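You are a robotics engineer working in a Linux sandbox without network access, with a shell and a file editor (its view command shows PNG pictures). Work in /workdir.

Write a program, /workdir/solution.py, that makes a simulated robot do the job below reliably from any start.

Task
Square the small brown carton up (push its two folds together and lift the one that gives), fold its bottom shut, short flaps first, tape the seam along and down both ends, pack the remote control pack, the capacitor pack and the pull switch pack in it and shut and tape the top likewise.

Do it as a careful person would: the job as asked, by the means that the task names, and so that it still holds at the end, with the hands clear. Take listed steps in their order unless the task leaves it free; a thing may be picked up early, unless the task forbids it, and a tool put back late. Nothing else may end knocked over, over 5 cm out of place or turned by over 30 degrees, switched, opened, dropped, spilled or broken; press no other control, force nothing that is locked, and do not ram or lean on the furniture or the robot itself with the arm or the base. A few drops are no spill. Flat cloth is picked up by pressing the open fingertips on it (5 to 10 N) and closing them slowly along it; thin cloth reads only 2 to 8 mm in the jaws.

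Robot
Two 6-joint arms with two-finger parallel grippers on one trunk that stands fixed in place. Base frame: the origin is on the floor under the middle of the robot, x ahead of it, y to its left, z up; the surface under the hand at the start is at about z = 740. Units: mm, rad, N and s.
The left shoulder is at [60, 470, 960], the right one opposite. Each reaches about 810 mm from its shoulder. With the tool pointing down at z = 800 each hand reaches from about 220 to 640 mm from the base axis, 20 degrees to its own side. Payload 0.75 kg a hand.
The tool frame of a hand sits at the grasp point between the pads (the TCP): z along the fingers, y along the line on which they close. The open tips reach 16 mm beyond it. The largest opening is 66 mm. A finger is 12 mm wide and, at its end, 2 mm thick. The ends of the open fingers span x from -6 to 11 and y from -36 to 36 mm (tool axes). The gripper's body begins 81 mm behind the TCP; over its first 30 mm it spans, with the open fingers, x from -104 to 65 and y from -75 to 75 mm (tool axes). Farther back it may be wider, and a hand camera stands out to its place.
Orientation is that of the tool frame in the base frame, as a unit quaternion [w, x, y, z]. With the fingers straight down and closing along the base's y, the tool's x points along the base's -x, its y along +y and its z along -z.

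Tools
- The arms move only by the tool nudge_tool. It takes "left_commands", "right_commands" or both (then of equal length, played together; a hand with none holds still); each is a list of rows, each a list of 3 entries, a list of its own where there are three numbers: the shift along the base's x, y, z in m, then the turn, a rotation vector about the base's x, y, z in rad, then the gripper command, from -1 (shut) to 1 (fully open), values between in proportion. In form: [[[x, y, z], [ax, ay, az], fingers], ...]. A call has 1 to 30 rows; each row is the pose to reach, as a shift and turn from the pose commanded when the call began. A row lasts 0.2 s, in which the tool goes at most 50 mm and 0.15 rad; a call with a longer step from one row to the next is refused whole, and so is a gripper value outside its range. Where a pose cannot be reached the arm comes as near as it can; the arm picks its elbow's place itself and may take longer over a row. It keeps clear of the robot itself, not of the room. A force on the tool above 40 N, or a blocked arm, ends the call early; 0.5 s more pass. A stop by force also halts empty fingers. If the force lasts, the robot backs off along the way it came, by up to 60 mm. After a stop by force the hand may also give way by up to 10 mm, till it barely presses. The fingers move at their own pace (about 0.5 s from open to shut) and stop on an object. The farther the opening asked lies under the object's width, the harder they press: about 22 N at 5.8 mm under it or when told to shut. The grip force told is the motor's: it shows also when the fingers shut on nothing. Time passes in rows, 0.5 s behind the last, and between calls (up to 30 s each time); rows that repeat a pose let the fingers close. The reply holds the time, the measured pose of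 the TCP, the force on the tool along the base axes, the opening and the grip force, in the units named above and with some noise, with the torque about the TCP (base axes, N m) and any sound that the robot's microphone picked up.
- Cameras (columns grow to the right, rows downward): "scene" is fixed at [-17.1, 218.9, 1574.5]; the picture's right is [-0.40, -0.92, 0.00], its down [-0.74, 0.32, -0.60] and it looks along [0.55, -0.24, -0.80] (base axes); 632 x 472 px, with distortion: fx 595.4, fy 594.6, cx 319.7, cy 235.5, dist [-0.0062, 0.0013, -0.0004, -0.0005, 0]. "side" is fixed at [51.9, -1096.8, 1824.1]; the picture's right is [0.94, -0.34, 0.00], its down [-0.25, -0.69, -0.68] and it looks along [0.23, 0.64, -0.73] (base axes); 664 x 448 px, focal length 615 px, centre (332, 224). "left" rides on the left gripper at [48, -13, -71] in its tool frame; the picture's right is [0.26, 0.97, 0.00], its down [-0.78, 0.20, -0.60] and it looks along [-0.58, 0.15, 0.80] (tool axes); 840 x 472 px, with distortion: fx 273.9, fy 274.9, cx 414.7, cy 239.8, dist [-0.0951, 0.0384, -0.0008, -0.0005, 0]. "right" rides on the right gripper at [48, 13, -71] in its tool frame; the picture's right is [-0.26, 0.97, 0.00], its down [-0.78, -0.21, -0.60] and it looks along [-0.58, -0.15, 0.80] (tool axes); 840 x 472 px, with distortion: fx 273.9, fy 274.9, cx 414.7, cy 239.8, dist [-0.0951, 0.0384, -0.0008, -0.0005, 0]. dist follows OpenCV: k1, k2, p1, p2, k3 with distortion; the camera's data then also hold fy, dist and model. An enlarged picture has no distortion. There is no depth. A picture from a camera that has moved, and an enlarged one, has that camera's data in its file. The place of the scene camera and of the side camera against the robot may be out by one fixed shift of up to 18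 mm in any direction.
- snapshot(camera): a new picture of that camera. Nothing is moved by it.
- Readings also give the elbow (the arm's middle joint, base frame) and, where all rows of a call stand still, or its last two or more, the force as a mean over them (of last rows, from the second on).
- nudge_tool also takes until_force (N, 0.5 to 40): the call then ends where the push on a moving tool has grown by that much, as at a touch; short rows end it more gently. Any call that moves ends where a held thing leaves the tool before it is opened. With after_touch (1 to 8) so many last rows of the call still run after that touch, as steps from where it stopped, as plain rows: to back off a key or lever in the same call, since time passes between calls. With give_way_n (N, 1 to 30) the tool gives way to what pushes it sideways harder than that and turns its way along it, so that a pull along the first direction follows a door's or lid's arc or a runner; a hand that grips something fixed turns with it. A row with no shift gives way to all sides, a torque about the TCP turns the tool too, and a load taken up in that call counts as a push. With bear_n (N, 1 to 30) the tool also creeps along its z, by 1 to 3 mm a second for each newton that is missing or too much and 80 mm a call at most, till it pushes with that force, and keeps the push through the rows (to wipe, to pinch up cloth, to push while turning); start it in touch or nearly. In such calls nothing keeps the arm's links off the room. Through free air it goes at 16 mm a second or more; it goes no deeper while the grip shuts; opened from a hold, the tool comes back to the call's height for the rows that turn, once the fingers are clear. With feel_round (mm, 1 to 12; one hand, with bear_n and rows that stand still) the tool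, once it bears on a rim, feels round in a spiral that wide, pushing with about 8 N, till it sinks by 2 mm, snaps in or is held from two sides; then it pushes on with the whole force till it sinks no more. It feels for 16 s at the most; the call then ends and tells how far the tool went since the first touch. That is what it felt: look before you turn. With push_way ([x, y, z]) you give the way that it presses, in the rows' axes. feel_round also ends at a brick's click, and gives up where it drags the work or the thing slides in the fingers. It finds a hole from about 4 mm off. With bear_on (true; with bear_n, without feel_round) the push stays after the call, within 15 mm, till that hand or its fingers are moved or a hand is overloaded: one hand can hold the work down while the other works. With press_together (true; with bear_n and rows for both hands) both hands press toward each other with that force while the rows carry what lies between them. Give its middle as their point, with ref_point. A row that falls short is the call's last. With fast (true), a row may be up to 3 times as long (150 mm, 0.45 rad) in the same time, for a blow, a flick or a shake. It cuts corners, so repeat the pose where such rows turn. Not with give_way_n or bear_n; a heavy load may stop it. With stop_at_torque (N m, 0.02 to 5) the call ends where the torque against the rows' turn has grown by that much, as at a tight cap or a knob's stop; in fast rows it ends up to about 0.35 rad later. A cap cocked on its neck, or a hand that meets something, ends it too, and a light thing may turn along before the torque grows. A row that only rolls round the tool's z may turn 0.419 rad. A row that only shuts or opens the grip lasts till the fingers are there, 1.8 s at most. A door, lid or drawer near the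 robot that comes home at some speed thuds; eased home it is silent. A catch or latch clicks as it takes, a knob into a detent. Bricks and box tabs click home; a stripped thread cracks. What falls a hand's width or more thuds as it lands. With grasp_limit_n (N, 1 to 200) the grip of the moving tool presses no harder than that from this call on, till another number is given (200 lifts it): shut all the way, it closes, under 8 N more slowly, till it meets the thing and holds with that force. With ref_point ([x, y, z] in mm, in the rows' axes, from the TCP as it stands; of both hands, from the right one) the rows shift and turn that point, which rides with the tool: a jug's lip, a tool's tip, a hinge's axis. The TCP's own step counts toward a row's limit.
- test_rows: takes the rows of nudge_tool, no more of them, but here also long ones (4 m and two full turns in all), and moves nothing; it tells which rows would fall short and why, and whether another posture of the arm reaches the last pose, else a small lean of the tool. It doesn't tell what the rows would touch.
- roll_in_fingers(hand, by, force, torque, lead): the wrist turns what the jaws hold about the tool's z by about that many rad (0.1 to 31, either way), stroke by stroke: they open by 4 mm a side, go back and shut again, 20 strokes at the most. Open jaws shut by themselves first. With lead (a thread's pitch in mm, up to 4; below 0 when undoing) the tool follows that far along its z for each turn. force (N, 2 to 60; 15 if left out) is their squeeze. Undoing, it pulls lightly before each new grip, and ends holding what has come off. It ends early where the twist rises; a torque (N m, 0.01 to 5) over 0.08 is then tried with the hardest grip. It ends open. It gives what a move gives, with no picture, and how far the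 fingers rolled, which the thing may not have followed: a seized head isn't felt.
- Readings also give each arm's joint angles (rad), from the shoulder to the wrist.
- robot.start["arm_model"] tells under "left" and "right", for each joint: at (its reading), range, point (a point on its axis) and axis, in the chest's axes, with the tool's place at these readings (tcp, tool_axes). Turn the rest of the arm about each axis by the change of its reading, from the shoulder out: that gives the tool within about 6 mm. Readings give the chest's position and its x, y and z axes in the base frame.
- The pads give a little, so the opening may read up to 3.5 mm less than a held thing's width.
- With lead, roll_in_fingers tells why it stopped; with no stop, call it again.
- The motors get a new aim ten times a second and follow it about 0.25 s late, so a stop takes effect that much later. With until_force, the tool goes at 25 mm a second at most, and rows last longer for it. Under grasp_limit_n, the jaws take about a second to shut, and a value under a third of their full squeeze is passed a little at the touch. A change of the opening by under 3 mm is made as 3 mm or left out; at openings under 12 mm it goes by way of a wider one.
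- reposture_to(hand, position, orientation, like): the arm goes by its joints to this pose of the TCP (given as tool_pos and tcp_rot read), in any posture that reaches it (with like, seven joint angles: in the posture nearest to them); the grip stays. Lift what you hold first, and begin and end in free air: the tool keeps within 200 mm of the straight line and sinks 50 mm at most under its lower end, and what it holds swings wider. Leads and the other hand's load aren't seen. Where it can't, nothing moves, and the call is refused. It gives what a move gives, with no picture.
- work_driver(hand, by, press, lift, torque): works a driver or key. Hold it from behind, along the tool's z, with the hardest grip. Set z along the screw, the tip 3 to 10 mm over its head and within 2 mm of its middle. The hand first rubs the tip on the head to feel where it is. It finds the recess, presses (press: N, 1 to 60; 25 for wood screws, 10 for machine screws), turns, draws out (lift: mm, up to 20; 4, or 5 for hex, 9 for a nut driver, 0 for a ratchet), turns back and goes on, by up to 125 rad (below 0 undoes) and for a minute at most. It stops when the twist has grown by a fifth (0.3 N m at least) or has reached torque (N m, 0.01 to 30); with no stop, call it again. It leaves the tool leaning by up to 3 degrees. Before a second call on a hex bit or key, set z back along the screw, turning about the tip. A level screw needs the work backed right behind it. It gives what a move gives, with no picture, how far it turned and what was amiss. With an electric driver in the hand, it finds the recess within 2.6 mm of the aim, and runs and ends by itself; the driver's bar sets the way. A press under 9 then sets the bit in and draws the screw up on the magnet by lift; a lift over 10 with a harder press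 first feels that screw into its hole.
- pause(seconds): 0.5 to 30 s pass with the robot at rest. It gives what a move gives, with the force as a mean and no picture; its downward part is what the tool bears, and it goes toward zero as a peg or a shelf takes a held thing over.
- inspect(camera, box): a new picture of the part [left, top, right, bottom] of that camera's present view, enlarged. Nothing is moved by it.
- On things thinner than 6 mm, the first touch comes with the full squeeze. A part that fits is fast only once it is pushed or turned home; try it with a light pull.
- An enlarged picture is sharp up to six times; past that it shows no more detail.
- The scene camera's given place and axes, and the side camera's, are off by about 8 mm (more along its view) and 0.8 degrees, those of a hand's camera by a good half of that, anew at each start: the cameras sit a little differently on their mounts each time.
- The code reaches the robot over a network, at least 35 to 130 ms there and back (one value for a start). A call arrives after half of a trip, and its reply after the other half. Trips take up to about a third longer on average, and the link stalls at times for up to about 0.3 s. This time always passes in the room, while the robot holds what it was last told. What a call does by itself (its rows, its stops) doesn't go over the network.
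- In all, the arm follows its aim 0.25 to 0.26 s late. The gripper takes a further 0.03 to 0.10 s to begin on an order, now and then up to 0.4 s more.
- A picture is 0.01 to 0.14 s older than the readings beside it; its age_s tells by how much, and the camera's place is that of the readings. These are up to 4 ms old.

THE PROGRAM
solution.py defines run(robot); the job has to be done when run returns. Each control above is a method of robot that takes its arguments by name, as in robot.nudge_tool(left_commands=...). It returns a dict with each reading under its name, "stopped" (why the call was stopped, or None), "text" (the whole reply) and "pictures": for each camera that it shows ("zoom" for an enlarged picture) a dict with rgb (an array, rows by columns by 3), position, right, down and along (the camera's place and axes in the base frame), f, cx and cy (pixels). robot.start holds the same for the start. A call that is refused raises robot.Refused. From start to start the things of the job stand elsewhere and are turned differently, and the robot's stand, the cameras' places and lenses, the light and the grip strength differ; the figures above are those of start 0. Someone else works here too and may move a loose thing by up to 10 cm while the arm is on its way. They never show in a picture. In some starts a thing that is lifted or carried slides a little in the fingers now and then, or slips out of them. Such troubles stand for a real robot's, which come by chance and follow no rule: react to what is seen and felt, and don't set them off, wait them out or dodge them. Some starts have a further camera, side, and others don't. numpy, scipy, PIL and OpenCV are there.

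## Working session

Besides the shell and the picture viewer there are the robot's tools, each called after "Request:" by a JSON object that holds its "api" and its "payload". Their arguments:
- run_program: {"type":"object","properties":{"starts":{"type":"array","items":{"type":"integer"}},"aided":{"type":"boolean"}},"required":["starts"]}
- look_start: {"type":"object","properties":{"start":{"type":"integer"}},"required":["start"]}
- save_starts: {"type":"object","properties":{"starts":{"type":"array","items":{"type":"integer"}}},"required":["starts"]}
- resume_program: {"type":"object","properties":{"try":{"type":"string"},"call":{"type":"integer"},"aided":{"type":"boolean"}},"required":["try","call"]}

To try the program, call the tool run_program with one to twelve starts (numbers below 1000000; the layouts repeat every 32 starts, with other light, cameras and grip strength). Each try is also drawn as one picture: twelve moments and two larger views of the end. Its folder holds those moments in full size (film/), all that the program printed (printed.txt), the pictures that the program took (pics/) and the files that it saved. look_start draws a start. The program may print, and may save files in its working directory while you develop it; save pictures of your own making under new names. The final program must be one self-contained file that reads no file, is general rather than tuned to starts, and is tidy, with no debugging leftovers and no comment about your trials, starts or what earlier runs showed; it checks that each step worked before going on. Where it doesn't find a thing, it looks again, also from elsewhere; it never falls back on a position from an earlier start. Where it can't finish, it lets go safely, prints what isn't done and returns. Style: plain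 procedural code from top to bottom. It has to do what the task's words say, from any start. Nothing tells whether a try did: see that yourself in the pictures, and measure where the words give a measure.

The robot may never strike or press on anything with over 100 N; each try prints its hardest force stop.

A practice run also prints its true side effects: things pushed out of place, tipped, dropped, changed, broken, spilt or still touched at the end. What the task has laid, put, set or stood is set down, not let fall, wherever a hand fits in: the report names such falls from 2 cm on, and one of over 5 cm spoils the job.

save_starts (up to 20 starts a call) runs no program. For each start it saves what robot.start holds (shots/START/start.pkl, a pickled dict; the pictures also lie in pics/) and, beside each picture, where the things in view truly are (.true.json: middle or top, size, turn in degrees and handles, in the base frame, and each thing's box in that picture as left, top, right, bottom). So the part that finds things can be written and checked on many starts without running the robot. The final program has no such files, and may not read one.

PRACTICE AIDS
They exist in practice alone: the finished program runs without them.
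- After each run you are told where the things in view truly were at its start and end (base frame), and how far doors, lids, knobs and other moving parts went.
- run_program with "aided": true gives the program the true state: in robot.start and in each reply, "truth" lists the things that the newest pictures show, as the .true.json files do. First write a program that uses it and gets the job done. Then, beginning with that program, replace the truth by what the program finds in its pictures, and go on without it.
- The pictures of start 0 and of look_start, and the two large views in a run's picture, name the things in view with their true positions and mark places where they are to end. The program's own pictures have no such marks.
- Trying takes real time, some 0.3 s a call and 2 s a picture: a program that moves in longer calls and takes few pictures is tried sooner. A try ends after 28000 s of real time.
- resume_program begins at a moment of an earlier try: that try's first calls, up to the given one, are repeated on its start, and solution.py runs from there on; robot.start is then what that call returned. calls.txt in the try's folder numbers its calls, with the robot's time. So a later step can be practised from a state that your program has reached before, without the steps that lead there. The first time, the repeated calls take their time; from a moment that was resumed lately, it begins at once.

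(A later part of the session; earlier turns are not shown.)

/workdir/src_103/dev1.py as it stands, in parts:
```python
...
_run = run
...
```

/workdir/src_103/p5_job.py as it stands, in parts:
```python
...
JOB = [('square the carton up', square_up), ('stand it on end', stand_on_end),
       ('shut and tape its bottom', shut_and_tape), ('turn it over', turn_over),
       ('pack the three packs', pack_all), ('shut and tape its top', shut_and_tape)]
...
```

Request:
{"api": "run_program", "payload": {"starts": [134,138,139,140,141,142]}}

```text
start 134: the program ran to its end; ended at 968 s after 481 calls; force stops 0; side effects: none; picture: runs/104_start134/film.png
truly, at the start (base frame, mm): small brown carton middle [320.0, 8.0, 742.0], turned -109.0 degrees; remote control pack middle [526.0, -18.0, 755.0], turned -98.0 degrees; small brown carton inside top [277.0, 22.0, 818.0], turned -109.0 degrees; capacitor pack middle [533.0, -184.0, 759.0], turned -85.0 degrees; pull switch pack middle [440.0, -215.0, 757.0], turned -111.0 degrees; small brown carton back top flap middle [356.0, -162.0, 751.0], turned to 0.0 degrees (shut 90.0, open 0.0); small brown carton right top flap middle [341.0, -194.0, 744.0], turned to -0.0 degrees (shut 90.0, open 0.0); small brown carton back wall middle [272.0, -134.0, 751.0], turned to 178.0 degrees (shut 90.0, open 0.0); small brown carton right wall middle [261.0, -167.0, 744.0], turned to 2.0 degrees (shut 90.0, open 0.0); small brown carton front top flap middle [404.0, -20.0, 742.0], turned to 0.0 degrees (shut 90.0, open 0.0); small brown carton left top flap middle [411.0, 15.0, 748.0], turned to 0.0 degrees (shut 90.0, open 0.0); small brown carton back bottom flap middle [188.0, -106.0, 751.0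], turned to 0.0 degrees (shut 90.0, open 0.0); small brown carton left wall middle [331.0, 42.0, 748.0], turned to 2.0 degrees (shut 90.0, open 0.0); small brown carton left bottom flap middle [250.0, 69.0, 748.0], turned to 0.0 degrees (shut 90.0, open 0.0); small brown carton front bottom flap middle [235.0, 37.0, 742.0], turned to 0.0 degrees (shut 90.0, open 0.0); carton leaflet middle [701.0, 25.0, 873.0], turned -97.0 degrees
truly, at the end (base frame, mm): small brown carton middle [406.0, -55.0, 792.0], turned -138.0 degrees; remote control pack middle [395.0, -8.0, 762.0], turned -142.0 degrees; small brown carton inside top [355.0, 2.0, 748.0], turned -138.0 degrees; capacitor pack middle [375.0, 64.0, 766.0], turned -137.0 degrees; pull switch pack middle [301.0, 3.0, 764.0], turned -138.0 degrees; red tape gun middle [358.0, 357.0, 769.0], turned 2.0 degrees; small brown carton left top flap middle [409.0, 49.0, 839.0], turned to 90.0 degrees (shut 90.0, open 0.0); small brown carton back top flap middle [327.0, 29.0, 843.0], turned to 90.3 degrees (shut 90.0, open 0.0); small brown carton right top flap middle [298.0, -47.0, 839.0], turned to 90.0 degrees (shut 90.0, open 0.0); small brown carton left wall middle [437.0, 75.0, 792.0], turned to 88.7 degrees (shut 90.0, open 0.0); small brown carton back wall middle [301.0, 57.0, 792.0], turned to 91.3 degrees (shut 90.0, open 0.0); small brown carton front top flap middle [380.0, -27.0, 843.0], turned to 90.3 degrees (shut 90.0, open 0.0); small brown carton right wall middle [270.0, -73.0, 792.0], turned to 88.7 degrees (shut 90.0, open 0.0); blue plug middle [554.0, -458.0, 746.0], turned 179.0 degrees; small brown carton left bottom flap middle [409.0, 49.0, 745.0], turned to 89.7 degrees (shut 90.0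, open 0.0); small brown carton back bottom flap middle [327.0, 29.0, 742.0], turned to 90.0 degrees (shut 90.0, open 0.0)
truly, parts that move: small brown carton back top flap turns from 90 (shut) to 0 (open) degrees: 0 at the start, -130 to 90.4 on the way, 90.3 at the end; small brown carton right top flap turns from 90 (shut) to 0 (open) degrees: -0 at the start, -4.9 to 138.7 on the way, 90 at the end; small brown carton back wall turns from 90 (shut) to 0 (open) degrees: 178 at the start, 45 to 178 on the way, 91.3 at the end; small brown carton right wall turns from 90 (shut) to 0 (open) degrees: 2 at the start, 2 to 135 on the way, 88.7 at the end; small brown carton front top flap turns from 90 (shut) to 0 (open) degrees: 0 at the start, -132.8 to 90.4 on the way, 90.3 at the end; small brown carton left top flap turns from 90 (shut) to 0 (open) degrees: 0 at the start, -4.6 to 134.5 on the way, 90 at the end; small brown carton back bottom flap turns from 90 (shut) to 0 (open) degrees: 0 at the start, -1.5 to 90.4 on the way, 90 at the end; small brown carton left wall turns from 90 (shut) to 0 (open) degrees: 2 at the start, 2 to 135 on the way, 88.7 at the end

start 138: the program ran to its end; ended at 897 s after 469 calls; force stops 0; side effects: none; picture: runs/104_start138/film.png
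truly, at the start (base frame, mm): small brown carton middle [329.0, 128.0, 742.0], turned -81.0 degrees; remote control pack middle [557.0, 46.0, 755.0], turned -95.0 degrees; small brown carton inside top [285.0, 120.0, 818.0], turned -81.0 degrees; capacitor pack middle [559.0, -139.0, 759.0], turned -79.0 degrees; pull switch pack middle [468.0, -195.0, 757.0], turned -74.0 degrees; small brown carton left top flap middle [407.0, 176.0, 748.0], turned to 0.0 degrees (shut 90.0, open 0.0); small brown carton front top flap middle [416.0, 142.0, 742.0], turned to 0.0 degrees (shut 90.0, open 0.0); small brown carton left wall middle [323.0, 162.0, 748.0], turned to 2.0 degrees (shut 90.0, open 0.0); small brown carton left bottom flap middle [239.0, 149.0, 748.0], turned to 0.0 degrees (shut 90.0, open 0.0); small brown carton back bottom flap middle [265.0, -35.0, 751.0], turned to 0.0 degrees (shut 90.0, open 0.0); red tape gun middle [403.0, 417.0, 769.0], turned 19.0 degrees; small brown carton right bottom flap middle [274.0, -69.0, 744.0], turned to -0.0 degrees (shut 90.0, open 0.0); small brown carton back wall middle [352.0, -20.0, 751.0], turned to 178.0 degrees (shut 90.0, open 0.0); small brown carton front bottom flap middle [241.0, 113.0, 742.0], turned to 0.0 degrees (shut 90.0, open 0.0); small brown carton right wall middle [358.0, -55.0, 744.0], turned to 2.0 degrees (shut 90.0, open 0.0); small brown carton back top flap middle [440.0, -6.0, 751.0], turned to 0.0 degrees (shut 90.0, open 0.0)
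truly, at the end (base frame, mm): small brown carton middle [407.0, -55.0, 792.0], turned -134.0 degrees; remote control pack middle [358.0, -41.0, 762.0], turned -140.0 degrees; small brown carton inside top [353.0, -1.0, 748.0], turned -134.0 degrees; capacitor pack middle [371.0, 60.0, 766.0], turned -136.0 degrees; pull switch pack middle [303.0, 1.0, 764.0], turned -136.0 degrees; red tape gun middle [404.0, 416.0, 769.0], turned 19.0 degrees; small brown carton right top flap middle [300.0, -54.0, 839.0], turned to 90.0 degrees (shut 90.0, open 0.0); small brown carton right wall middle [273.0, -82.0, 792.0], turned to 88.9 degrees (shut 90.0, open 0.0); small brown carton front top flap middle [380.0, -28.0, 843.0], turned to 90.3 degrees (shut 90.0, open 0.0); small brown carton left top flap middle [403.0, 50.0, 839.0], turned to 90.0 degrees (shut 90.0, open 0.0); small brown carton back top flap middle [323.0, 24.0, 843.0], turned to 90.3 degrees (shut 90.0, open 0.0); small brown carton left wall middle [430.0, 78.0, 792.0], turned to 88.9 degrees (shut 90.0, open 0.0); small brown carton back wall middle [296.0, 51.0, 792.0], turned to 91.1 degrees (shut 90.0, open 0.0); small brown carton right bottom flap middle [300.0, -54.0, 745.0], turned to 89.7 degrees (shut 90.0, open 0.0); small brown carton left bottom flap middle [403.0, 50.0, 745.0], turned to 89.7 degrees (shut 90.0, open 0.0); blue plug middle [604.0, -408.0, 746.0], turned 179.0 degrees
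truly, parts that move: small brown carton left top flap turns from 90 (shut) to 0 (open) degrees: 0 at the start, -2.8 to 134.4 on the way, 90 at the end; small brown carton front top flap turns from 90 (shut) to 0 (open) degrees: 0 at the start, -134.6 to 90.4 on the way, 90.3 at the end; small brown carton left wall turns from 90 (shut) to 0 (open) degrees: 2 at the start, 2 to 135 on the way, 88.9 at the end; small brown carton left bottom flap turns from 90 (shut) to 0 (open) degrees: 0 at the start, -0.3 to 141.2 on the way, 89.7 at the end; small brown carton back bottom flap turns from 90 (shut) to 0 (open) degrees: 0 at the start, -0.8 to 90.4 on the way, 90 at the end; small brown carton right bottom flap turns from 90 (shut) to 0 (open) degrees: -0 at the start, -1.5 to 141.2 on the way, 89.7 at the end; small brown carton back wall turns from 90 (shut) to 0 (open) degrees: 178 at the start, 45 to 178 on the way, 91.1 at the end; small brown carton front bottom flap turns from 90 (shut) to 0 (open) degrees: 0 at the start, -0.9 to 90.5 on the way, 90 at the end

start 139: the program ran to its end; ended at 1102 s after 576 calls; force stops 0; side effects: none; picture: runs/104_start139/film.png
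truly, at the start (base frame, mm): remote control pack middle [607.0, 70.0, 755.0], turned -99.0 degrees; small brown carton inside top [369.0, 216.0, 818.0], turned -91.0 degrees; capacitor pack middle [608.0, -130.0, 759.0], turned -96.0 degrees; pull switch pack middle [509.0, -156.0, 757.0], turned -96.0 degrees; small brown carton left wall middle [414.0, 250.0, 748.0], turned to 2.0 degrees (shut 90.0, open 0.0); small brown carton left bottom flap middle [329.0, 252.0, 748.0], turned to 0.0 degrees (shut 90.0, open 0.0); small brown carton left top flap middle [499.0, 248.0, 748.0], turned to 0.0 degrees (shut 90.0, open 0.0); small brown carton front bottom flap middle [324.0, 217.0, 742.0], turned to 0.0 degrees (shut 90.0, open 0.0); small brown carton front top flap middle [502.0, 213.0, 742.0], turned to 0.0 degrees (shut 90.0, open 0.0); red tape gun middle [456.0, 459.0, 769.0], turned 9.0 degrees; small brown carton back wall middle [410.0, 65.0, 751.0], turned to 178.0 degrees (shut 90.0, open 0.0); small brown carton back bottom flap middle [321.0, 67.0, 751.0], turned to 0.0 degrees (shut 90.0, open 0.0); small brown carton back top flap middle [499.0, 63.0, 751.0], turned to 0.0 degrees (shut 90.0, open 0.0); small brown carton right wall middle [409.0, 30.0, 744.0], turned to 2.0 degrees (shut 90.0, open 0.0); small brown carton right bottom flap middle [325.0, 32.0, 744.0], turned to -0.0 degrees (shut 90.0, open 0.0); small brown carton right top flap middle [494.0, 28.0, 744.0], turned to -0.0 degrees (shut 90.0, open 0.0)
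truly, at the end (base frame, mm): small brown carton middle [411.0, -53.0, 792.0], turned -136.0 degrees; remote control pack middle [359.0, -42.0, 762.0], turned -138.0 degrees; small brown carton inside top [357.0, 2.0, 748.0], turned -136.0 degrees; capacitor pack middle [374.0, 68.0, 766.0], turned -126.0 degrees; pull switch pack middle [307.0, 4.0, 764.0], turned -134.0 degrees; small brown carton right top flap middle [303.0, -50.0, 839.0], turned to 90.0 degrees (shut 90.0, open 0.0); small brown carton left top flap middle [409.0, 52.0, 839.0], turned to 90.0 degrees (shut 90.0, open 0.0); red tape gun middle [463.0, 459.0, 769.0], turned 9.0 degrees; small brown carton back top flap middle [328.0, 28.0, 843.0], turned to 90.3 degrees (shut 90.0, open 0.0); small brown carton right wall middle [276.0, -77.0, 792.0], turned to 89.0 degrees (shut 90.0, open 0.0); small brown carton left wall middle [436.0, 79.0, 792.0], turned to 89.0 degrees (shut 90.0, open 0.0); small brown carton front top flap middle [384.0, -26.0, 843.0], turned to 90.3 degrees (shut 90.0, open 0.0); small brown carton back wall middle [301.0, 55.0, 792.0], turned to 91.0 degrees (shut 90.0, open 0.0); small brown carton left bottom flap middle [409.0, 52.0, 745.0], turned to 89.7 degrees (shut 90.0, open 0.0); small brown carton back bottom flap middle [328.0, 28.0, 742.0], turned to 90.0 degrees (shut 90.0, open 0.0); small brown carton front bottom flap middle [384.0, -26.0, 742.0], turned to 90.0 degrees (shut 90.0, open 0.0)
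truly, parts that move: small brown carton left wall turns from 90 (shut) to 0 (open) degrees: 2 at the start, 2 to 135 on the way, 89 at the end; small brown carton left bottom flap turns from 90 (shut) to 0 (open) degrees: 0 at the start, -1.1 to 141.1 on the way, 89.7 at the end; small brown carton left top flap turns from 90 (shut) to 0 (open) degrees: 0 at the start, -3.6 to 134.4 on the way, 90 at the end; small brown carton front bottom flap turns from 90 (shut) to 0 (open) degrees: 0 at the start, 0 to 90.4 on the way, 90 at the end; small brown carton front top flap turns from 90 (shut) to 0 (open) degrees: 0 at the start, -131.3 to 90.3 on the way, 90.3 at the end; small brown carton back wall turns from 90 (shut) to 0 (open) degrees: 178 at the start, 45 to 178 on the way, 91 at the end; small brown carton back bottom flap turns from 90 (shut) to 0 (open) degrees: 0 at the start, 0 to 90.4 on the way, 90 at the end; small brown carton back top flap turns from 90 (shut) to 0 (open) degrees: 0 at the start, -129.2 to 90.4 on the way, 90.3 at the end
While trying to tape the seam: an arm was stopped: stopped in row 4 (left hand): the held thing left the tool; the commanded pose is now the measured one
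While trying to pack the remote control pack: an arm was stopped: stopped in row 5 (left hand): the held thing left the tool; the commanded pose is now the measured one

start 140: the program ran to its end; ended at 969 s after 517 calls; force stops 1, the hardest at 40 N; side effects: none; picture: runs/104_start140/film.png
truly, at the start (base frame, mm): small brown carton middle [414.0, 132.0, 742.0], turned -106.0 degrees; remote control pack middle [558.0, -71.0, 755.0], turned -90.0 degrees; small brown carton inside top [372.0, 144.0, 818.0], turned -106.0 degrees; capacitor pack middle [596.0, -249.0, 759.0], turned -61.0 degrees; pull switch pack middle [483.0, -245.0, 757.0], turned -115.0 degrees; small brown carton left bottom flap middle [343.0, 189.0, 748.0], turned to 0.0 degrees (shut 90.0, open 0.0); small brown carton left wall middle [424.0, 165.0, 748.0], turned to 2.0 degrees (shut 90.0, open 0.0); small brown carton front bottom flap middle [329.0, 156.0, 742.0], turned to 0.0 degrees (shut 90.0, open 0.0); small brown carton right top flap middle [444.0, -70.0, 744.0], turned to -0.0 degrees (shut 90.0, open 0.0); small brown carton right wall middle [363.0, -46.0, 744.0], turned to 2.0 degrees (shut 90.0, open 0.0); small brown carton back top flap middle [458.0, -37.0, 751.0], turned to 0.0 degrees (shut 90.0, open 0.0); small brown carton back wall middle [373.0, -12.0, 751.0], turned to 178.0 degrees (shut 90.0, open 0.0); small brown carton left top flap middle [506.0, 142.0, 748.0], turned to 0.0 degrees (shut 90.0, open 0.0); small brown carton right bottom flap middle [281.0, -22.0, 744.0], turned to -0.0 degrees (shut 90.0, open 0.0); small brown carton front top flap middle [500.0, 107.0, 742.0], turned to 0.0 degrees (shut 90.0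, open 0.0); red tape gun middle [419.0, 377.0, 769.0], turned 11.0 degrees
truly, at the end (base frame, mm): small brown carton middle [400.0, -54.0, 792.0], turned -136.0 degrees; remote control pack middle [386.0, -8.0, 762.0], turned -139.0 degrees; small brown carton inside top [347.0, 1.0, 748.0], turned -136.0 degrees; capacitor pack middle [365.0, 64.0, 766.0], turned -131.0 degrees; pull switch pack middle [292.0, 0.0, 764.0], turned -138.0 degrees; red tape gun middle [423.0, 377.0, 769.0], turned 12.0 degrees; small brown carton right top flap middle [292.0, -51.0, 839.0], turned to 90.0 degrees (shut 90.0, open 0.0); small brown carton left top flap middle [399.0, 51.0, 839.0], turned to 90.0 degrees (shut 90.0, open 0.0); small brown carton right wall middle [265.0, -78.0, 792.0], turned to 88.6 degrees (shut 90.0, open 0.0); small brown carton front top flap middle [374.0, -27.0, 843.0], turned to 90.3 degrees (shut 90.0, open 0.0); small brown carton back top flap middle [318.0, 26.0, 843.0], turned to 90.3 degrees (shut 90.0, open 0.0); small brown carton left wall middle [426.0, 78.0, 792.0], turned to 88.6 degrees (shut 90.0, open 0.0); small brown carton back wall middle [291.0, 54.0, 792.0], turned to 91.4 degrees (shut 90.0, open 0.0); small brown carton left bottom flap middle [399.0, 51.0, 745.0], turned to 89.7 degrees (shut 90.0, open 0.0); small brown carton front bottom flap middle [374.0, -27.0, 742.0], turned to 90.0 degrees (shut 90.0, open 0.0); small brown carton back bottom flap middle [318.0, 26.0, 742.0], turned to 90.0 degrees (shut 90.0, open 0.0)
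truly, parts that move: small brown carton left bottom flap turns from 90 (shut) to 0 (open) degrees: 0 at the start, -0.5 to 141.1 on the way, 89.7 at the end; small brown carton left wall turns from 90 (shut) to 0 (open) degrees: 2 at the start, 2 to 132.9 on the way, 88.6 at the end; small brown carton front bottom flap turns from 90 (shut) to 0 (open) degrees: 0 at the start, -1.6 to 90.4 on the way, 90 at the end; small brown carton right top flap turns from 90 (shut) to 0 (open) degrees: -0 at the start, -4 to 138.8 on the way, 90 at the end; small brown carton right wall turns from 90 (shut) to 0 (open) degrees: 2 at the start, 2 to 132.9 on the way, 88.6 at the end; small brown carton back top flap turns from 90 (shut) to 0 (open) degrees: 0 at the start, -127.5 to 90.5 on the way, 90.3 at the end; small brown carton back wall turns from 90 (shut) to 0 (open) degrees: 178 at the start, 47.1 to 178 on the way, 91.4 at the end; small brown carton left top flap turns from 90 (shut) to 0 (open) degrees: 0 at the start, -3.3 to 134.4 on the way, 90 at the end
While trying to square the carton up: an arm was stopped: stopped in row 21 (left hand): the force on the tool passed its limit at 40 N (the readings are from after the stop); the commanded pose is now the measured one
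While trying to pack the remote control pack: an arm was stopped: stopped in row 5 (right hand): the held thing left the tool; the commanded pose is now the measured one

start 141: the program ran to its end; ended at 899 s after 468 calls; force stops 0; side effects: none; picture: runs/104_start141/film.png
truly, at the start (base frame, mm): small brown carton middle [429.0, 34.0, 742.0], turned -107.0 degrees; remote control pack middle [582.0, -145.0, 755.0], turned -66.0 degrees; small brown carton inside top [387.0, 47.0, 818.0], turned -107.0 degrees; capacitor pack middle [600.0, -299.0, 759.0], turned -84.0 degrees; pull switch pack middle [522.0, -299.0, 757.0], turned -90.0 degrees; small brown carton left bottom flap middle [359.0, 92.0, 748.0], turned to 0.0 degrees (shut 90.0, open 0.0); small brown carton front bottom flap middle [344.0, 60.0, 742.0], turned to 0.0 degrees (shut 90.0, open 0.0); small brown carton left wall middle [440.0, 67.0, 748.0], turned to 2.0 degrees (shut 90.0, open 0.0); small brown carton back bottom flap middle [300.0, -83.0, 751.0], turned to 0.0 degrees (shut 90.0, open 0.0); small brown carton back wall middle [385.0, -109.0, 751.0], turned to 178.0 degrees (shut 90.0, open 0.0); small brown carton left top flap middle [521.0, 42.0, 748.0], turned to 0.0 degrees (shut 90.0, open 0.0); small brown carton front top flap middle [514.0, 8.0, 742.0], turned to 0.0 degrees (shut 90.0, open 0.0); small brown carton right bottom flap middle [294.0, -118.0, 744.0], turned to -0.0 degrees (shut 90.0, open 0.0); red tape gun middle [418.0, 262.0, 769.0], turned 5.0 degrees; small brown carton right wall middle [375.0, -143.0, 744.0], turned to 2.0 degrees (shut 90.0, open 0.0); small brown carton back top flap middle [470.0, -136.0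, 751.0], turned to 0.0 degrees (shut 90.0, open 0.0)
truly, at the end (base frame, mm): small brown carton middle [404.0, -57.0, 792.0], turned -138.0 degrees; remote control pack middle [389.0, -10.0, 762.0], turned -140.0 degrees; small brown carton inside top [353.0, 0.0, 748.0], turned -138.0 degrees; capacitor pack middle [374.0, 64.0, 766.0], turned -136.0 degrees; pull switch pack middle [305.0, 7.0, 764.0], turned -137.0 degrees; red tape gun middle [416.0, 262.0, 769.0], turned 4.0 degrees; small brown carton right top flap middle [297.0, -49.0, 839.0], turned to 90.1 degrees (shut 90.0, open 0.0); small brown carton left top flap middle [408.0, 48.0, 839.0], turned to 90.1 degrees (shut 90.0, open 0.0); small brown carton right wall middle [269.0, -75.0, 792.0], turned to 88.9 degrees (shut 90.0, open 0.0); small brown carton front top flap middle [379.0, -29.0, 843.0], turned to 90.3 degrees (shut 90.0, open 0.0); small brown carton back top flap middle [326.0, 27.0, 843.0], turned to 90.3 degrees (shut 90.0, open 0.0); small brown carton back wall middle [300.0, 56.0, 792.0], turned to 91.1 degrees (shut 90.0, open 0.0); small brown carton left wall middle [436.0, 74.0, 792.0], turned to 88.9 degrees (shut 90.0, open 0.0); small brown carton left bottom flap middle [408.0, 48.0, 745.0], turned to 89.7 degrees (shut 90.0, open 0.0); small brown carton front bottom flap middle [379.0, -29.0, 742.0], turned to 90.0 degrees (shut 90.0, open 0.0); small brown carton back bottom flap middle [326.0, 27.0, 742.0], turned to 90.0 degrees (shut 90.0, open 0.0)
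truly, parts that move: small brown carton left bottom flap turns from 90 (shut) to 0 (open) degrees: 0 at the start, -2.7 to 141.6 on the way, 89.7 at the end; small brown carton front bottom flap turns from 90 (shut) to 0 (open) degrees: 0 at the start, 0 to 90.4 on the way, 90 at the end; small brown carton left wall turns from 90 (shut) to 0 (open) degrees: 2 at the start, 2 to 135 on the way, 88.9 at the end; small brown carton back bottom flap turns from 90 (shut) to 0 (open) degrees: 0 at the start, 0 to 90.4 on the way, 90 at the end; small brown carton back wall turns from 90 (shut) to 0 (open) degrees: 178 at the start, 45 to 178 on the way, 91.1 at the end; small brown carton left top flap turns from 90 (shut) to 0 (open) degrees: 0 at the start, -3.4 to 134.4 on the way, 90.1 at the end; small brown carton front top flap turns from 90 (shut) to 0 (open) degrees: 0 at the start, -134.9 to 90.4 on the way, 90.3 at the end; small brown carton right bottom flap turns from 90 (shut) to 0 (open) degrees: -0 at the start, -3.4 to 141.1 on the way, 89.8 at the end

start 142: the program ran to its end; ended at 234 s after 118 calls; force stops 0; side effects: spares carton is still touched; picture: runs/104_start142/film.png
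truly, at the start (base frame, mm): remote control pack middle [494.0, -55.0, 755.0], turned -92.0 degrees; small brown carton inside top [308.0, 140.0, 818.0], turned -106.0 degrees; capacitor pack middle [550.0, -231.0, 759.0], turned -118.0 degrees; pull switch pack middle [453.0, -231.0, 757.0], turned -88.0 degrees; small brown carton back top flap middle [396.0, -41.0, 751.0], turned to 0.0 degrees (shut 90.0, open 0.0); small brown carton back wall middle [310.0, -17.0, 751.0], turned to 178.0 degrees (shut 90.0, open 0.0); small brown carton back bottom flap middle [225.0, 7.0, 751.0], turned to 0.0 degrees (shut 90.0, open 0.0); small brown carton left wall middle [360.0, 161.0, 748.0], turned to 2.0 degrees (shut 90.0, open 0.0); small brown carton left bottom flap middle [278.0, 184.0, 748.0], turned to 0.0 degrees (shut 90.0, open 0.0); small brown carton front bottom flap middle [265.0, 151.0, 742.0], turned to 0.0 degrees (shut 90.0, open 0.0); small brown carton left top flap middle [442.0, 139.0, 748.0], turned to 0.0 degrees (shut 90.0, open 0.0); small brown carton front top flap middle [436.0, 104.0, 742.0], turned to 0.0 degrees (shut 90.0, open 0.0); red tape gun middle [354.0, 345.0, 769.0], turned 0.0 degrees
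truly, at the end (base frame, mm): small brown carton middle [216.0, -41.0, 808.0], turned -90.0 degrees; remote control pack middle [494.0, -55.0, 755.0], turned -92.0 degrees; small brown carton inside top [220.0, -41.0, 897.0], turned -90.0 degrees; capacitor pack middle [550.0, -231.0, 759.0], turned -118.0 degrees; pull switch pack middle [453.0, -231.0, 757.0], turned -88.0 degrees; small brown carton right wall middle [258.0, -155.0, 873.0], turned to 87.9 degrees (shut 90.0, open 0.0); small brown carton right bottom flap middle [186.0, -155.0, 919.0], turned to 0.0 degrees (shut 90.0, open 0.0); small brown carton right top flap middle [329.0, -155.0, 827.0], turned to -0.2 degrees (shut 90.0, open 0.0); red tape gun middle [354.0, 345.0, 769.0], turned 0.0 degrees; small brown carton back wall middle [299.0, -46.0, 937.0], turned to 92.1 degrees (shut 90.0, open 0.0); small brown carton back bottom flap middle [224.0, -46.0, 985.0], turned to 0.0 degrees (shut 90.0, open 0.0); small brown carton back top flap middle [374.0, -46.0, 889.0], turned to 0.0 degrees (shut 90.0, open 0.0); small brown carton left wall middle [257.0, 69.0, 873.0], turned to 87.9 degrees (shut 90.0, open 0.0); small brown carton left bottom flap middle [186.0, 69.0, 919.0], turned to 0.0 degrees (shut 90.0, open 0.0); small brown carton left top flap middle [329.0, 69.0, 827.0], turned to -0.0 degrees (shut 90.0, open 0.0); small brown carton front bottom flap middle [141.0, -41.0, 855.0], turned to -1.5 degrees (shut 90.0, open 0.0)
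truly, parts that move: small brown carton back top flap turns from 90 (shut) to 0 (open) degrees: 0 at the start, 0 to 0 on the way, 0 at the end; small brown carton back wall turns from 90 (shut) to 0 (open) degrees: 178 at the start, 45 to 178 on the way, 92.1 at the end; small brown carton back bottom flap turns from 90 (shut) to 0 (open) degrees: 0 at the start, 0 to 0 on the way, 0 at the end; small brown carton left wall turns from 90 (shut) to 0 (open) degrees: 2 at the start, 2 to 135 on the way, 87.9 at the end; small brown carton left bottom flap turns from 90 (shut) to 0 (open) degrees: 0 at the start, 0 to 0 on the way, 0 at the end; small brown carton front bottom flap turns from 90 (shut) to 0 (open) degrees: 0 at the start, -1.6 to 0.1 on the way, -1.5 at the end; small brown carton left top flap turns from 90 (shut) to 0 (open) degrees: 0 at the start, 0 to 0 on the way, -0 at the end; small brown carton front top flap turns from 90 (shut) to 0 (open) degrees: 0 at the start, 0 to 9.7 on the way, 1.4 at the end
Stopped: the carton is not to be made out. Not done: stand it on end, shut and tape its bottom, turn it over, pack the three packs, shut and tape its top.
```

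```bash
cd /workdir
grep -v snapshot runs/104_start142/calls.txt | tail -48 | tr '\n' '|'; ls runs/104_start142/film runs/104_start142/pics | grep -v json | tr '\n' ' '
```

```text
61 106.9 s nudge_tool|62 109.0 s reposture_to|63 110.3 s nudge_tool|64 111.1 s nudge_tool|65 112.5 s nudge_tool|66 113.3 s nudge_tool|67 115.0 s nudge_tool|68 116.6 s nudge_tool|69 120.1 s nudge_tool|70 122.7 s nudge_tool|71 126.0 s nudge_tool|72 131.0 s nudge_tool|73 141.6 s pause|74 146.1 s nudge_tool|75 148.5 s nudge_tool|76 150.2 s nudge_tool|77 153.3 s reposture_to|79 154.6 s nudge_tool|80 156.7 s reposture_to|82 160.8 s nudge_tool|83 164.7 s reposture_to|84 165.7 s nudge_tool|85 169.5 s reposture_to|86 171.1 s nudge_tool|87 171.9 s nudge_tool|88 173.8 s nudge_tool|89 174.8 s nudge_tool|90 178.9 s nudge_tool|91 181.0 s nudge_tool|92 182.7 s nudge_tool|93 184.1 s nudge_tool|94 187.9 s reposture_to|96 189.1 s nudge_tool|97 193.0 s reposture_to|99 196.6 s reposture_to|101 198.2 s reposture_to|103 204.1 s reposture_to|105 206.2 s reposture_to|107 214.7 s reposture_to|109 216.6 s reposture_to|111 225.0 s reposture_to|112 225.8 s reposture_to|113 226.8 s nudge_tool|114 228.3 s nudge_tool|115 229.3 s nudge_tool|116 230.7 s nudge_tool|117 232.0 s reposture_to|118 233.5 s reposture_to|runs/104_start142/film: 00_0s.png 01_22s.png 02_34s.png 03_54s.png 04_79s.png 05_97s.png 06_109s.png 07_131s.png 08_150s.png 09_179s.png 10_204s.png 11_234s.png  runs/104_start142/pics: 000_left.png 000_right.png 000_scene.png 000_side.png 007_left.png 009_left.png 012_left.png 014_left.png 016_left.png 019_left.png 022_left.png 024_left.png 028_right.png 030_right.png 033_right.png 035_right.png 037_right.png 040_right.png 043_right.png 045_right.png 049_right.png 051_right.png 068_left.png 071_right.png 098_left.png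 101_right.png 118_left.png 122_right.png 124_left.png 126_right.png 129_left.png 131_right.png 133_left.png 136_right.png 
```

View /workdir/runs/104_start142/film.png

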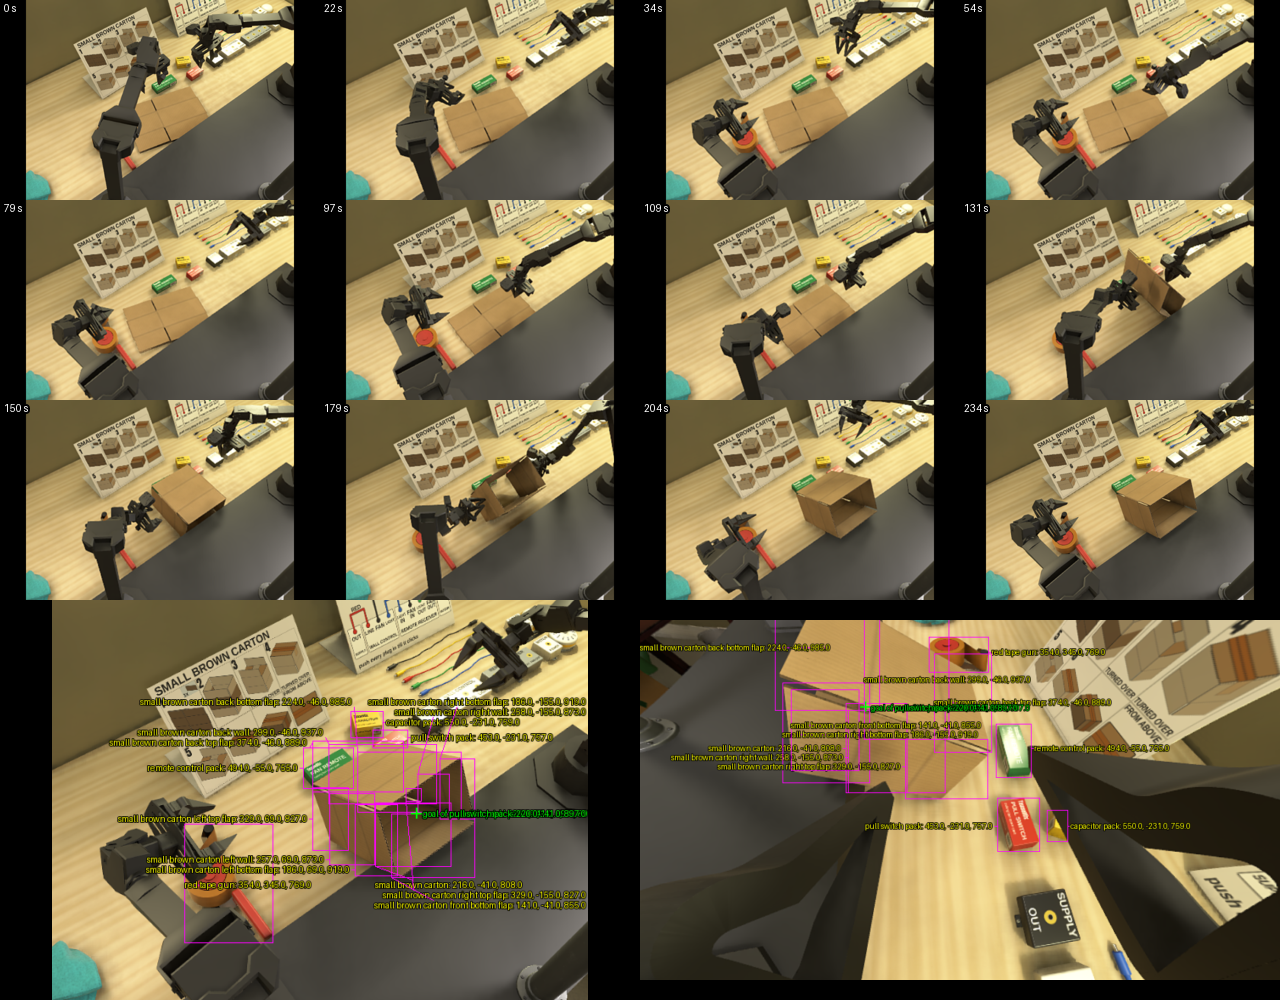

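View /workdir/runs/104_start142/film/09_179s.png

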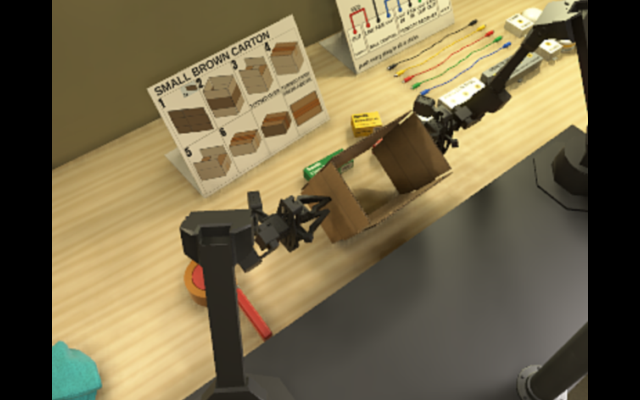

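```bash
cd /workdir; cat > src/x9.py <<'E'
def main(robot):
    del JOB[2:]
    _run(robot)
E
tools/b.sh src/dev1.py src/x9.py; for r in 097_start10 097_start2 095_start101; do grep quarter_turn runs/$r/trace.txt | head -11 | tail -7 | cut -c1-170; done
```

```text
ok
85 159 quarter_turn+7 l[364 134 841] F[-3 2 2] w40 r[360 -164 841] F[-3 -1 3] w40 c[361 -16 89 79 0 0 0 0] z818
86 160 quarter_turn+8 l[365 134 839] F[-2 0 3] w40 r[358 -164 840] F[2 0 0] w40 c[361 -16 89 79 0 0 0 0] z818
87 162 quarter_turn+10 l[367 116 840] F[-2 10 2] w40 r[361 -145 840] F[-2 -11 3] w40 c[362 -12 89 84 0 0 0 0] z818
88 163 quarter_turn+12 l[363 116 848] F[4 7 -6] w40 r[359 -145 848] F[3 -5 -6] w40 c[359 -12 89 84 0 0 0 0] z826
89 167 quarter_turn+13 l[390 117 880] F[-3 12 3] w40 r[384 -148 879] F[-6 -11 2] w40 c[367 -15 89 90 0 0 0 0] z879
90 169 quarter_turn+14 l[385 134 872] F[3 -1 -4] w40 r[377 -164 872] F[4 1 -4] w40 c[365 -15 88 90 0 0 0 0] z866
91 171 quarter_turn+15 l[390 165 999] F[0 -1 -4] w40 r[378 -195 998] F[-1 0 -3] w40 c[365 -15 88 90 0 0 0 0] z866
84 160 quarter_turn+7 l[379 31 842] F[-4 3 2] w40 r[365 -266 841] F[-3 -1 3] w40 c[374 -118 88 79 0 0 0 0] z817
85 161 quarter_turn+8 l[379 31 840] F[-3 3 4] w40 c[374 -118 88 79 0 0 0 0] z817
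86 162 quarter_turn+10 l[378 12 841] F[-4 12 2] w40 r[367 -247 840] F[-3 -9 2] w40 c[375 -114 88 82 0 0 0 0] z818
87 164 quarter_turn+12 l[375 22 848] F[4 3 -7] w40 r[365 -237 851] F[2 -7 -5] w40 c[373 -106 88 86 0 0 0 0] z825
88 168 quarter_turn+13 l[401 23 881] F[-4 13 2] w40 r[388 -240 881] F[-4 -10 2] w40 c[395 -107 88 87 0 0 0 0] z843
89 170 quarter_turn+14 l[397 41 870] F[5 -4 -4] w40 r[384 -257 874] F[4 0 -4] w40 c[394 -107 88 88 0 0 0 0] z835
90 171 quarter_turn+15 l[400 70 996] F[6 -2 -2] w40 r[384 -287 1000] F[-1 2 -3] w40 c[394 -107 88 88 0 0 0 0] z835
85 162 quarter_turn+7 l[333 51 844] F[-2 2 3] w40 r[319 -247 839] F[-3 0 4] w40 c[325 -95 87 81 0 0 0 0] z818
86 162 quarter_turn+8 l[333 51 840] F[-2 2 3] w40 c[325 -95 87 81 0 0 0 0] z818
87 164 quarter_turn+10 l[335 33 839] F[-2 12 0] w40 r[323 -228 839] F[-2 -10 1] w40 c[327 -95 87 82 0 0 0 0] z818
88 165 quarter_turn+12 l[332 33 846] F[3 4 -6] w40 r[319 -227 851] F[2 -6 -4] w40 c[324 -96 87 84 0 0 0 0] z827
89 169 quarter_turn+13 l[357 34 878] F[-4 13 3] w40 r[343 -231 881] F[-4 -11 3] w40 c[336 -99 86 90 0 0 0 0] z878
90 171 quarter_turn+14 l[351 50 869] F[4 -4 -5] w40 r[338 -247 874] F[3 1 -6] w40 c[332 -98 87 91 0 0 0 0] z866
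91 173 quarter_turn+15 l[353 79 994] F[5 -2 -3] w40 r[338 -276 1000] F[-1 1 -4] w40 c[332 -98 87 91 0 0 0 0] z866
```

Request:
{"api": "run_program", "payload": {"starts": [142], "aided": true}}

```text
start 142: the program ran to its end; ended at 194 s after 100 calls; force stops 0; side effects: none; picture: runs/105_start142/film.png
truly, at the start (base frame, mm): remote control pack middle [494.0, -55.0, 755.0], turned -92.0 degrees; small brown carton inside top [308.0, 140.0, 818.0], turned -106.0 degrees; capacitor pack middle [550.0, -231.0, 759.0], turned -118.0 degrees; pull switch pack middle [453.0, -231.0, 757.0], turned -88.0 degrees; small brown carton back top flap middle [396.0, -41.0, 751.0], turned to 0.0 degrees (shut 90.0, open 0.0); small brown carton back wall middle [310.0, -17.0, 751.0], turned to 178.0 degrees (shut 90.0, open 0.0); small brown carton back bottom flap middle [225.0, 7.0, 751.0], turned to 0.0 degrees (shut 90.0, open 0.0); small brown carton left wall middle [360.0, 161.0, 748.0], turned to 2.0 degrees (shut 90.0, open 0.0); small brown carton left bottom flap middle [278.0, 184.0, 748.0], turned to 0.0 degrees (shut 90.0, open 0.0); small brown carton front bottom flap middle [265.0, 151.0, 742.0], turned to 0.0 degrees (shut 90.0, open 0.0); small brown carton left top flap middle [442.0, 139.0, 748.0], turned to 0.0 degrees (shut 90.0, open 0.0); small brown carton front top flap middle [436.0, 104.0, 742.0], turned to 0.0 degrees (shut 90.0, open 0.0); red tape gun middle [354.0, 345.0, 769.0], turned 0.0 degrees
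truly, at the end (base frame, mm): small brown carton middle [297.0, -45.0, 866.0], turned -86.0 degrees; remote control pack middle [494.0, -55.0, 755.0], turned -92.0 degrees; small brown carton inside top [374.0, -40.0, 911.0], turned -86.0 degrees; capacitor pack middle [550.0, -231.0, 759.0], turned -118.0 degrees; pull switch pack middle [453.0, -231.0, 757.0], turned -88.0 degrees; small brown carton right bottom flap middle [381.0, -157.0, 951.0], turned to 0.0 degrees (shut 90.0, open 0.0); small brown carton right wall middle [381.0, -157.0, 866.0], turned to 85.9 degrees (shut 90.0, open 0.0); red tape gun middle [354.0, 345.0, 769.0], turned 0.0 degrees; small brown carton left bottom flap middle [367.0, 66.0, 951.0], turned to 0.0 degrees (shut 90.0, open 0.0); small brown carton front bottom flap middle [296.0, -45.0, 955.0], turned to -1.2 degrees (shut 90.0, open 0.0); small brown carton right top flap middle [381.0, -157.0, 782.0], turned to 0.0 degrees (shut 90.0, open 0.0); small brown carton back bottom flap middle [451.0, -46.0, 955.0], turned to -0.0 degrees (shut 90.0, open 0.0); small brown carton left wall middle [367.0, 66.0, 866.0], turned to 85.9 degrees (shut 90.0, open 0.0); small brown carton back wall middle [451.0, -46.0, 866.0], turned to 94.1 degrees (shut 90.0, open 0.0); small brown carton left top flap middle [367.0, 66.0, 782.0], turned to -0.0 degrees (shut 90.0, open 0.0); small brown carton front top flap middle [298.0, -45.0, 778.0], turned to 1.3 degrees (shut 90.0, open 0.0)
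truly, parts that move: small brown carton back top flap turns from 90 (shut) to 0 (open) degrees: 0 at the start, 0 to 0.6 on the way, 0.6 at the end; small brown carton back wall turns from 90 (shut) to 0 (open) degrees: 178 at the start, 45 to 178 on the way, 94.1 at the end; small brown carton back bottom flap turns from 90 (shut) to 0 (open) degrees: 0 at the start, 0 to 0 on the way, -0 at the end; small brown carton left wall turns from 90 (shut) to 0 (open) degrees: 2 at the start, 2 to 135 on the way, 85.9 at the end; small brown carton left bottom flap turns from 90 (shut) to 0 (open) degrees: 0 at the start, 0 to 0 on the way, 0 at the end; small brown carton front bottom flap turns from 90 (shut) to 0 (open) degrees: 0 at the start, -1.6 to 0.1 on the way, -1.2 at the end; small brown carton left top flap turns from 90 (shut) to 0 (open) degrees: 0 at the start, 0 to 0 on the way, -0 at the end; small brown carton front top flap turns from 90 (shut) to 0 (open) degrees: 0 at the start, 0 to 10 on the way, 1.3 at the end
```

```bash
cd /workdir; cat runs/105_start142/log.txt; grep quarter_turn runs/105_start142/trace.txt | tail -8 | cut -c1-170; echo; for r in $(ls -d runs/09[1-7]_*); do [ -f $r/trace.txt ] && grep -q 'quarter_turn+13' $r/trace.txt && echo "${r:5:12} $(grep -m1 'quarter_turn+12' $r/trace.txt | cut -d' ' -f4-17 | sed 's/w40//g') | $(grep -m1 'quarter_turn+13' $r/trace.txt | cut -d' ' -f4-| sed 's/w40//g; s/ 0 0 0 0//') | $(grep -m1 'quarter_turn+15' $r/trace.txt | sed 's/.* c\[//; s/ 0 0 0 0//')"; done | tr -s ' ' | cut -c1-190
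```

```text
survey [333 55 75] gauge [2.2 -0.5 0.5] edge 165.0 [0 0 1 0] [2 2 0 0] [6 1 1 0] [4 0 0 0]
01 slide_flat call 43 t 70 [305 30 90]
    carton [308 36 90 2 0 -1 -3 -1] m0.94
02 open_carton call 58 t 99 0
    carton [306 -42 89 92 -2 -1 -1 1] m0.87
03 quarter_turn call 81 t 155 0 90 0 0 20
    carton [376 -46 94 87 -1 2 -3 1] m0.78
END call 100 t 194 real 211
85 166 quarter_turn+6 r[304 -201 958] F[0 2 2] w40 c[306 -42 90 92 0 0 0 0] z819
86 168 quarter_turn+7 l[310 107 840] F[-2 2 3] w40 r[306 -191 839] F[-2 -2 3] w40 c[306 -42 90 92 0 0 0 0] z819
87 169 quarter_turn+8 l[307 108 838] F[3 -1 -5] w40 c[306 -42 90 92 0 0 0 0] z819
88 171 quarter_turn+10 l[309 88 840] F[-2 14 1] w40 r[307 -173 839] F[-2 -13 2] w40 c[308 -43 90 90 0 0 0 0] z819
89 172 quarter_turn+12 l[305 89 849] F[4 5 -6] w40 r[303 -171 851] F[1 -6 -7] w40 c[305 -42 90 89 0 0 0 0] z827
90 176 quarter_turn+13 l[334 89 888] F[-3 14 7] w41 r[333 -176 886] F[0 -13 8] w41 c[339 -44 91 89 0 0 -2 0] z854
91 178 quarter_turn+14 l[325 108 873] F[4 -2 -4] w40 r[324 -192 874] F[2 1 -5] w40 c[378 -46 94 86 0 0 -1 0] z835
92 180 quarter_turn+15 l[327 137 1001] F[1 0 -3] w40 r[324 -221 999] F[0 1 -4] w40 c[378 -46 94 86 0 0 -1 0] z835

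095_start101 l[332 33 846] F[3 4 -6] r[319 -227 851] F[2 -6 -4] | l[357 34 878] F[-4 13 3] r[343 -231 881] F[-4 -11 3] c[336 -99 86 90] z878 | 332 -98 87 91] z866
095_start103 l[327 125 849] F[3 5 -7] r[336 -134 850] F[-1 -8 -5] | l[352 127 881] F[-4 10 3] r[359 -137 881] F[-2 -10 2] c[355 -9 93 97] z847 | 353 -8 92 99] z835
095_start110 l[320 77 848] F[3 5 -7] r[309 -183 850] F[2 -6 -6] | l[346 77 882] F[-3 13 4] r[338 -187 884] F[-3 -11 5] c[326 -54 88 89] z876 | 321 -54 88 88] z866
095_start98 l[377 19 848] F[6 3 -6] r[371 -240 850] F[3 -7 -6] | l[401 20 883] F[-3 11 3] r[394 -242 880] F[-4 -10 1] c[380 -110 89 89] z878 | 379 -111 89 90] z866
096_start10 l[368 117 847] F[1 7 -6] r[365 -145 850] F[3 -8 -5] | l[395 118 880] F[-3 10 2] r[390 -147 882] F[-4 -9 3] c[372 -15 89 91] z880 | 371 -15 89 91] z866
096_start13 l[383 36 847] F[4 6 -6] r[372 -227 850] F[2 -7 -5] | l[409 38 879] F[-4 12 2] r[395 -229 880] F[-4 -10 3] c[383 -94 86 91] z877 | 382 -94 87 91] z866
096_start2 l[372 4 847] F[5 3 -6] r[366 -254 852] F[3 -8 -5] | l[398 5 881] F[-4 12 3] r[389 -257 882] F[-4 -10 2] c[394 -119 89 70] z843 | 393 -118 89 71] z835
096_start21 l[350 105 850] F[3 6 -6] r[352 -156 850] F[4 -6 -6] | l[373 107 882] F[-4 13 3] r[378 -158 882] F[-1 -12 2] c[356 -26 91 88] z881 | 353 -26 91 88] z866
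097_start10 l[363 116 848] F[4 7 -6] r[359 -145 848] F[3 -5 -6] | l[390 117 880] F[-3 12 3] r[384 -148 879] F[-6 -11 2] c[367 -15 89 90] z879 | 365 -15 88 90] z866
097_start13 l[382 35 846] F[5 6 -6] r[371 -228 850] F[2 -8 -6] | l[408 37 881] F[-4 14 2] r[394 -231 881] F[-4 -11 2] c[381 -95 87 91] z879 | 380 -95 87 91] z866
097_start2 l[375 22 848] F[4 3 -7] r[365 -237 851] F[2 -7 -5] | l[401 23 881] F[-4 13 2] r[388 -240 881] F[-4 -10 2] c[395 -107 88 87] z843 | 394 -107 88 88] z835
097_start21 l[353 105 848] F[4 6 -7] r[354 -156 850] F[3 -6 -6] | l[376 107 880] F[-4 11 2] r[381 -158 882] F[-2 -10 2] c[359 -26 91 88] z880 | 356 -25 91 88] z866
```

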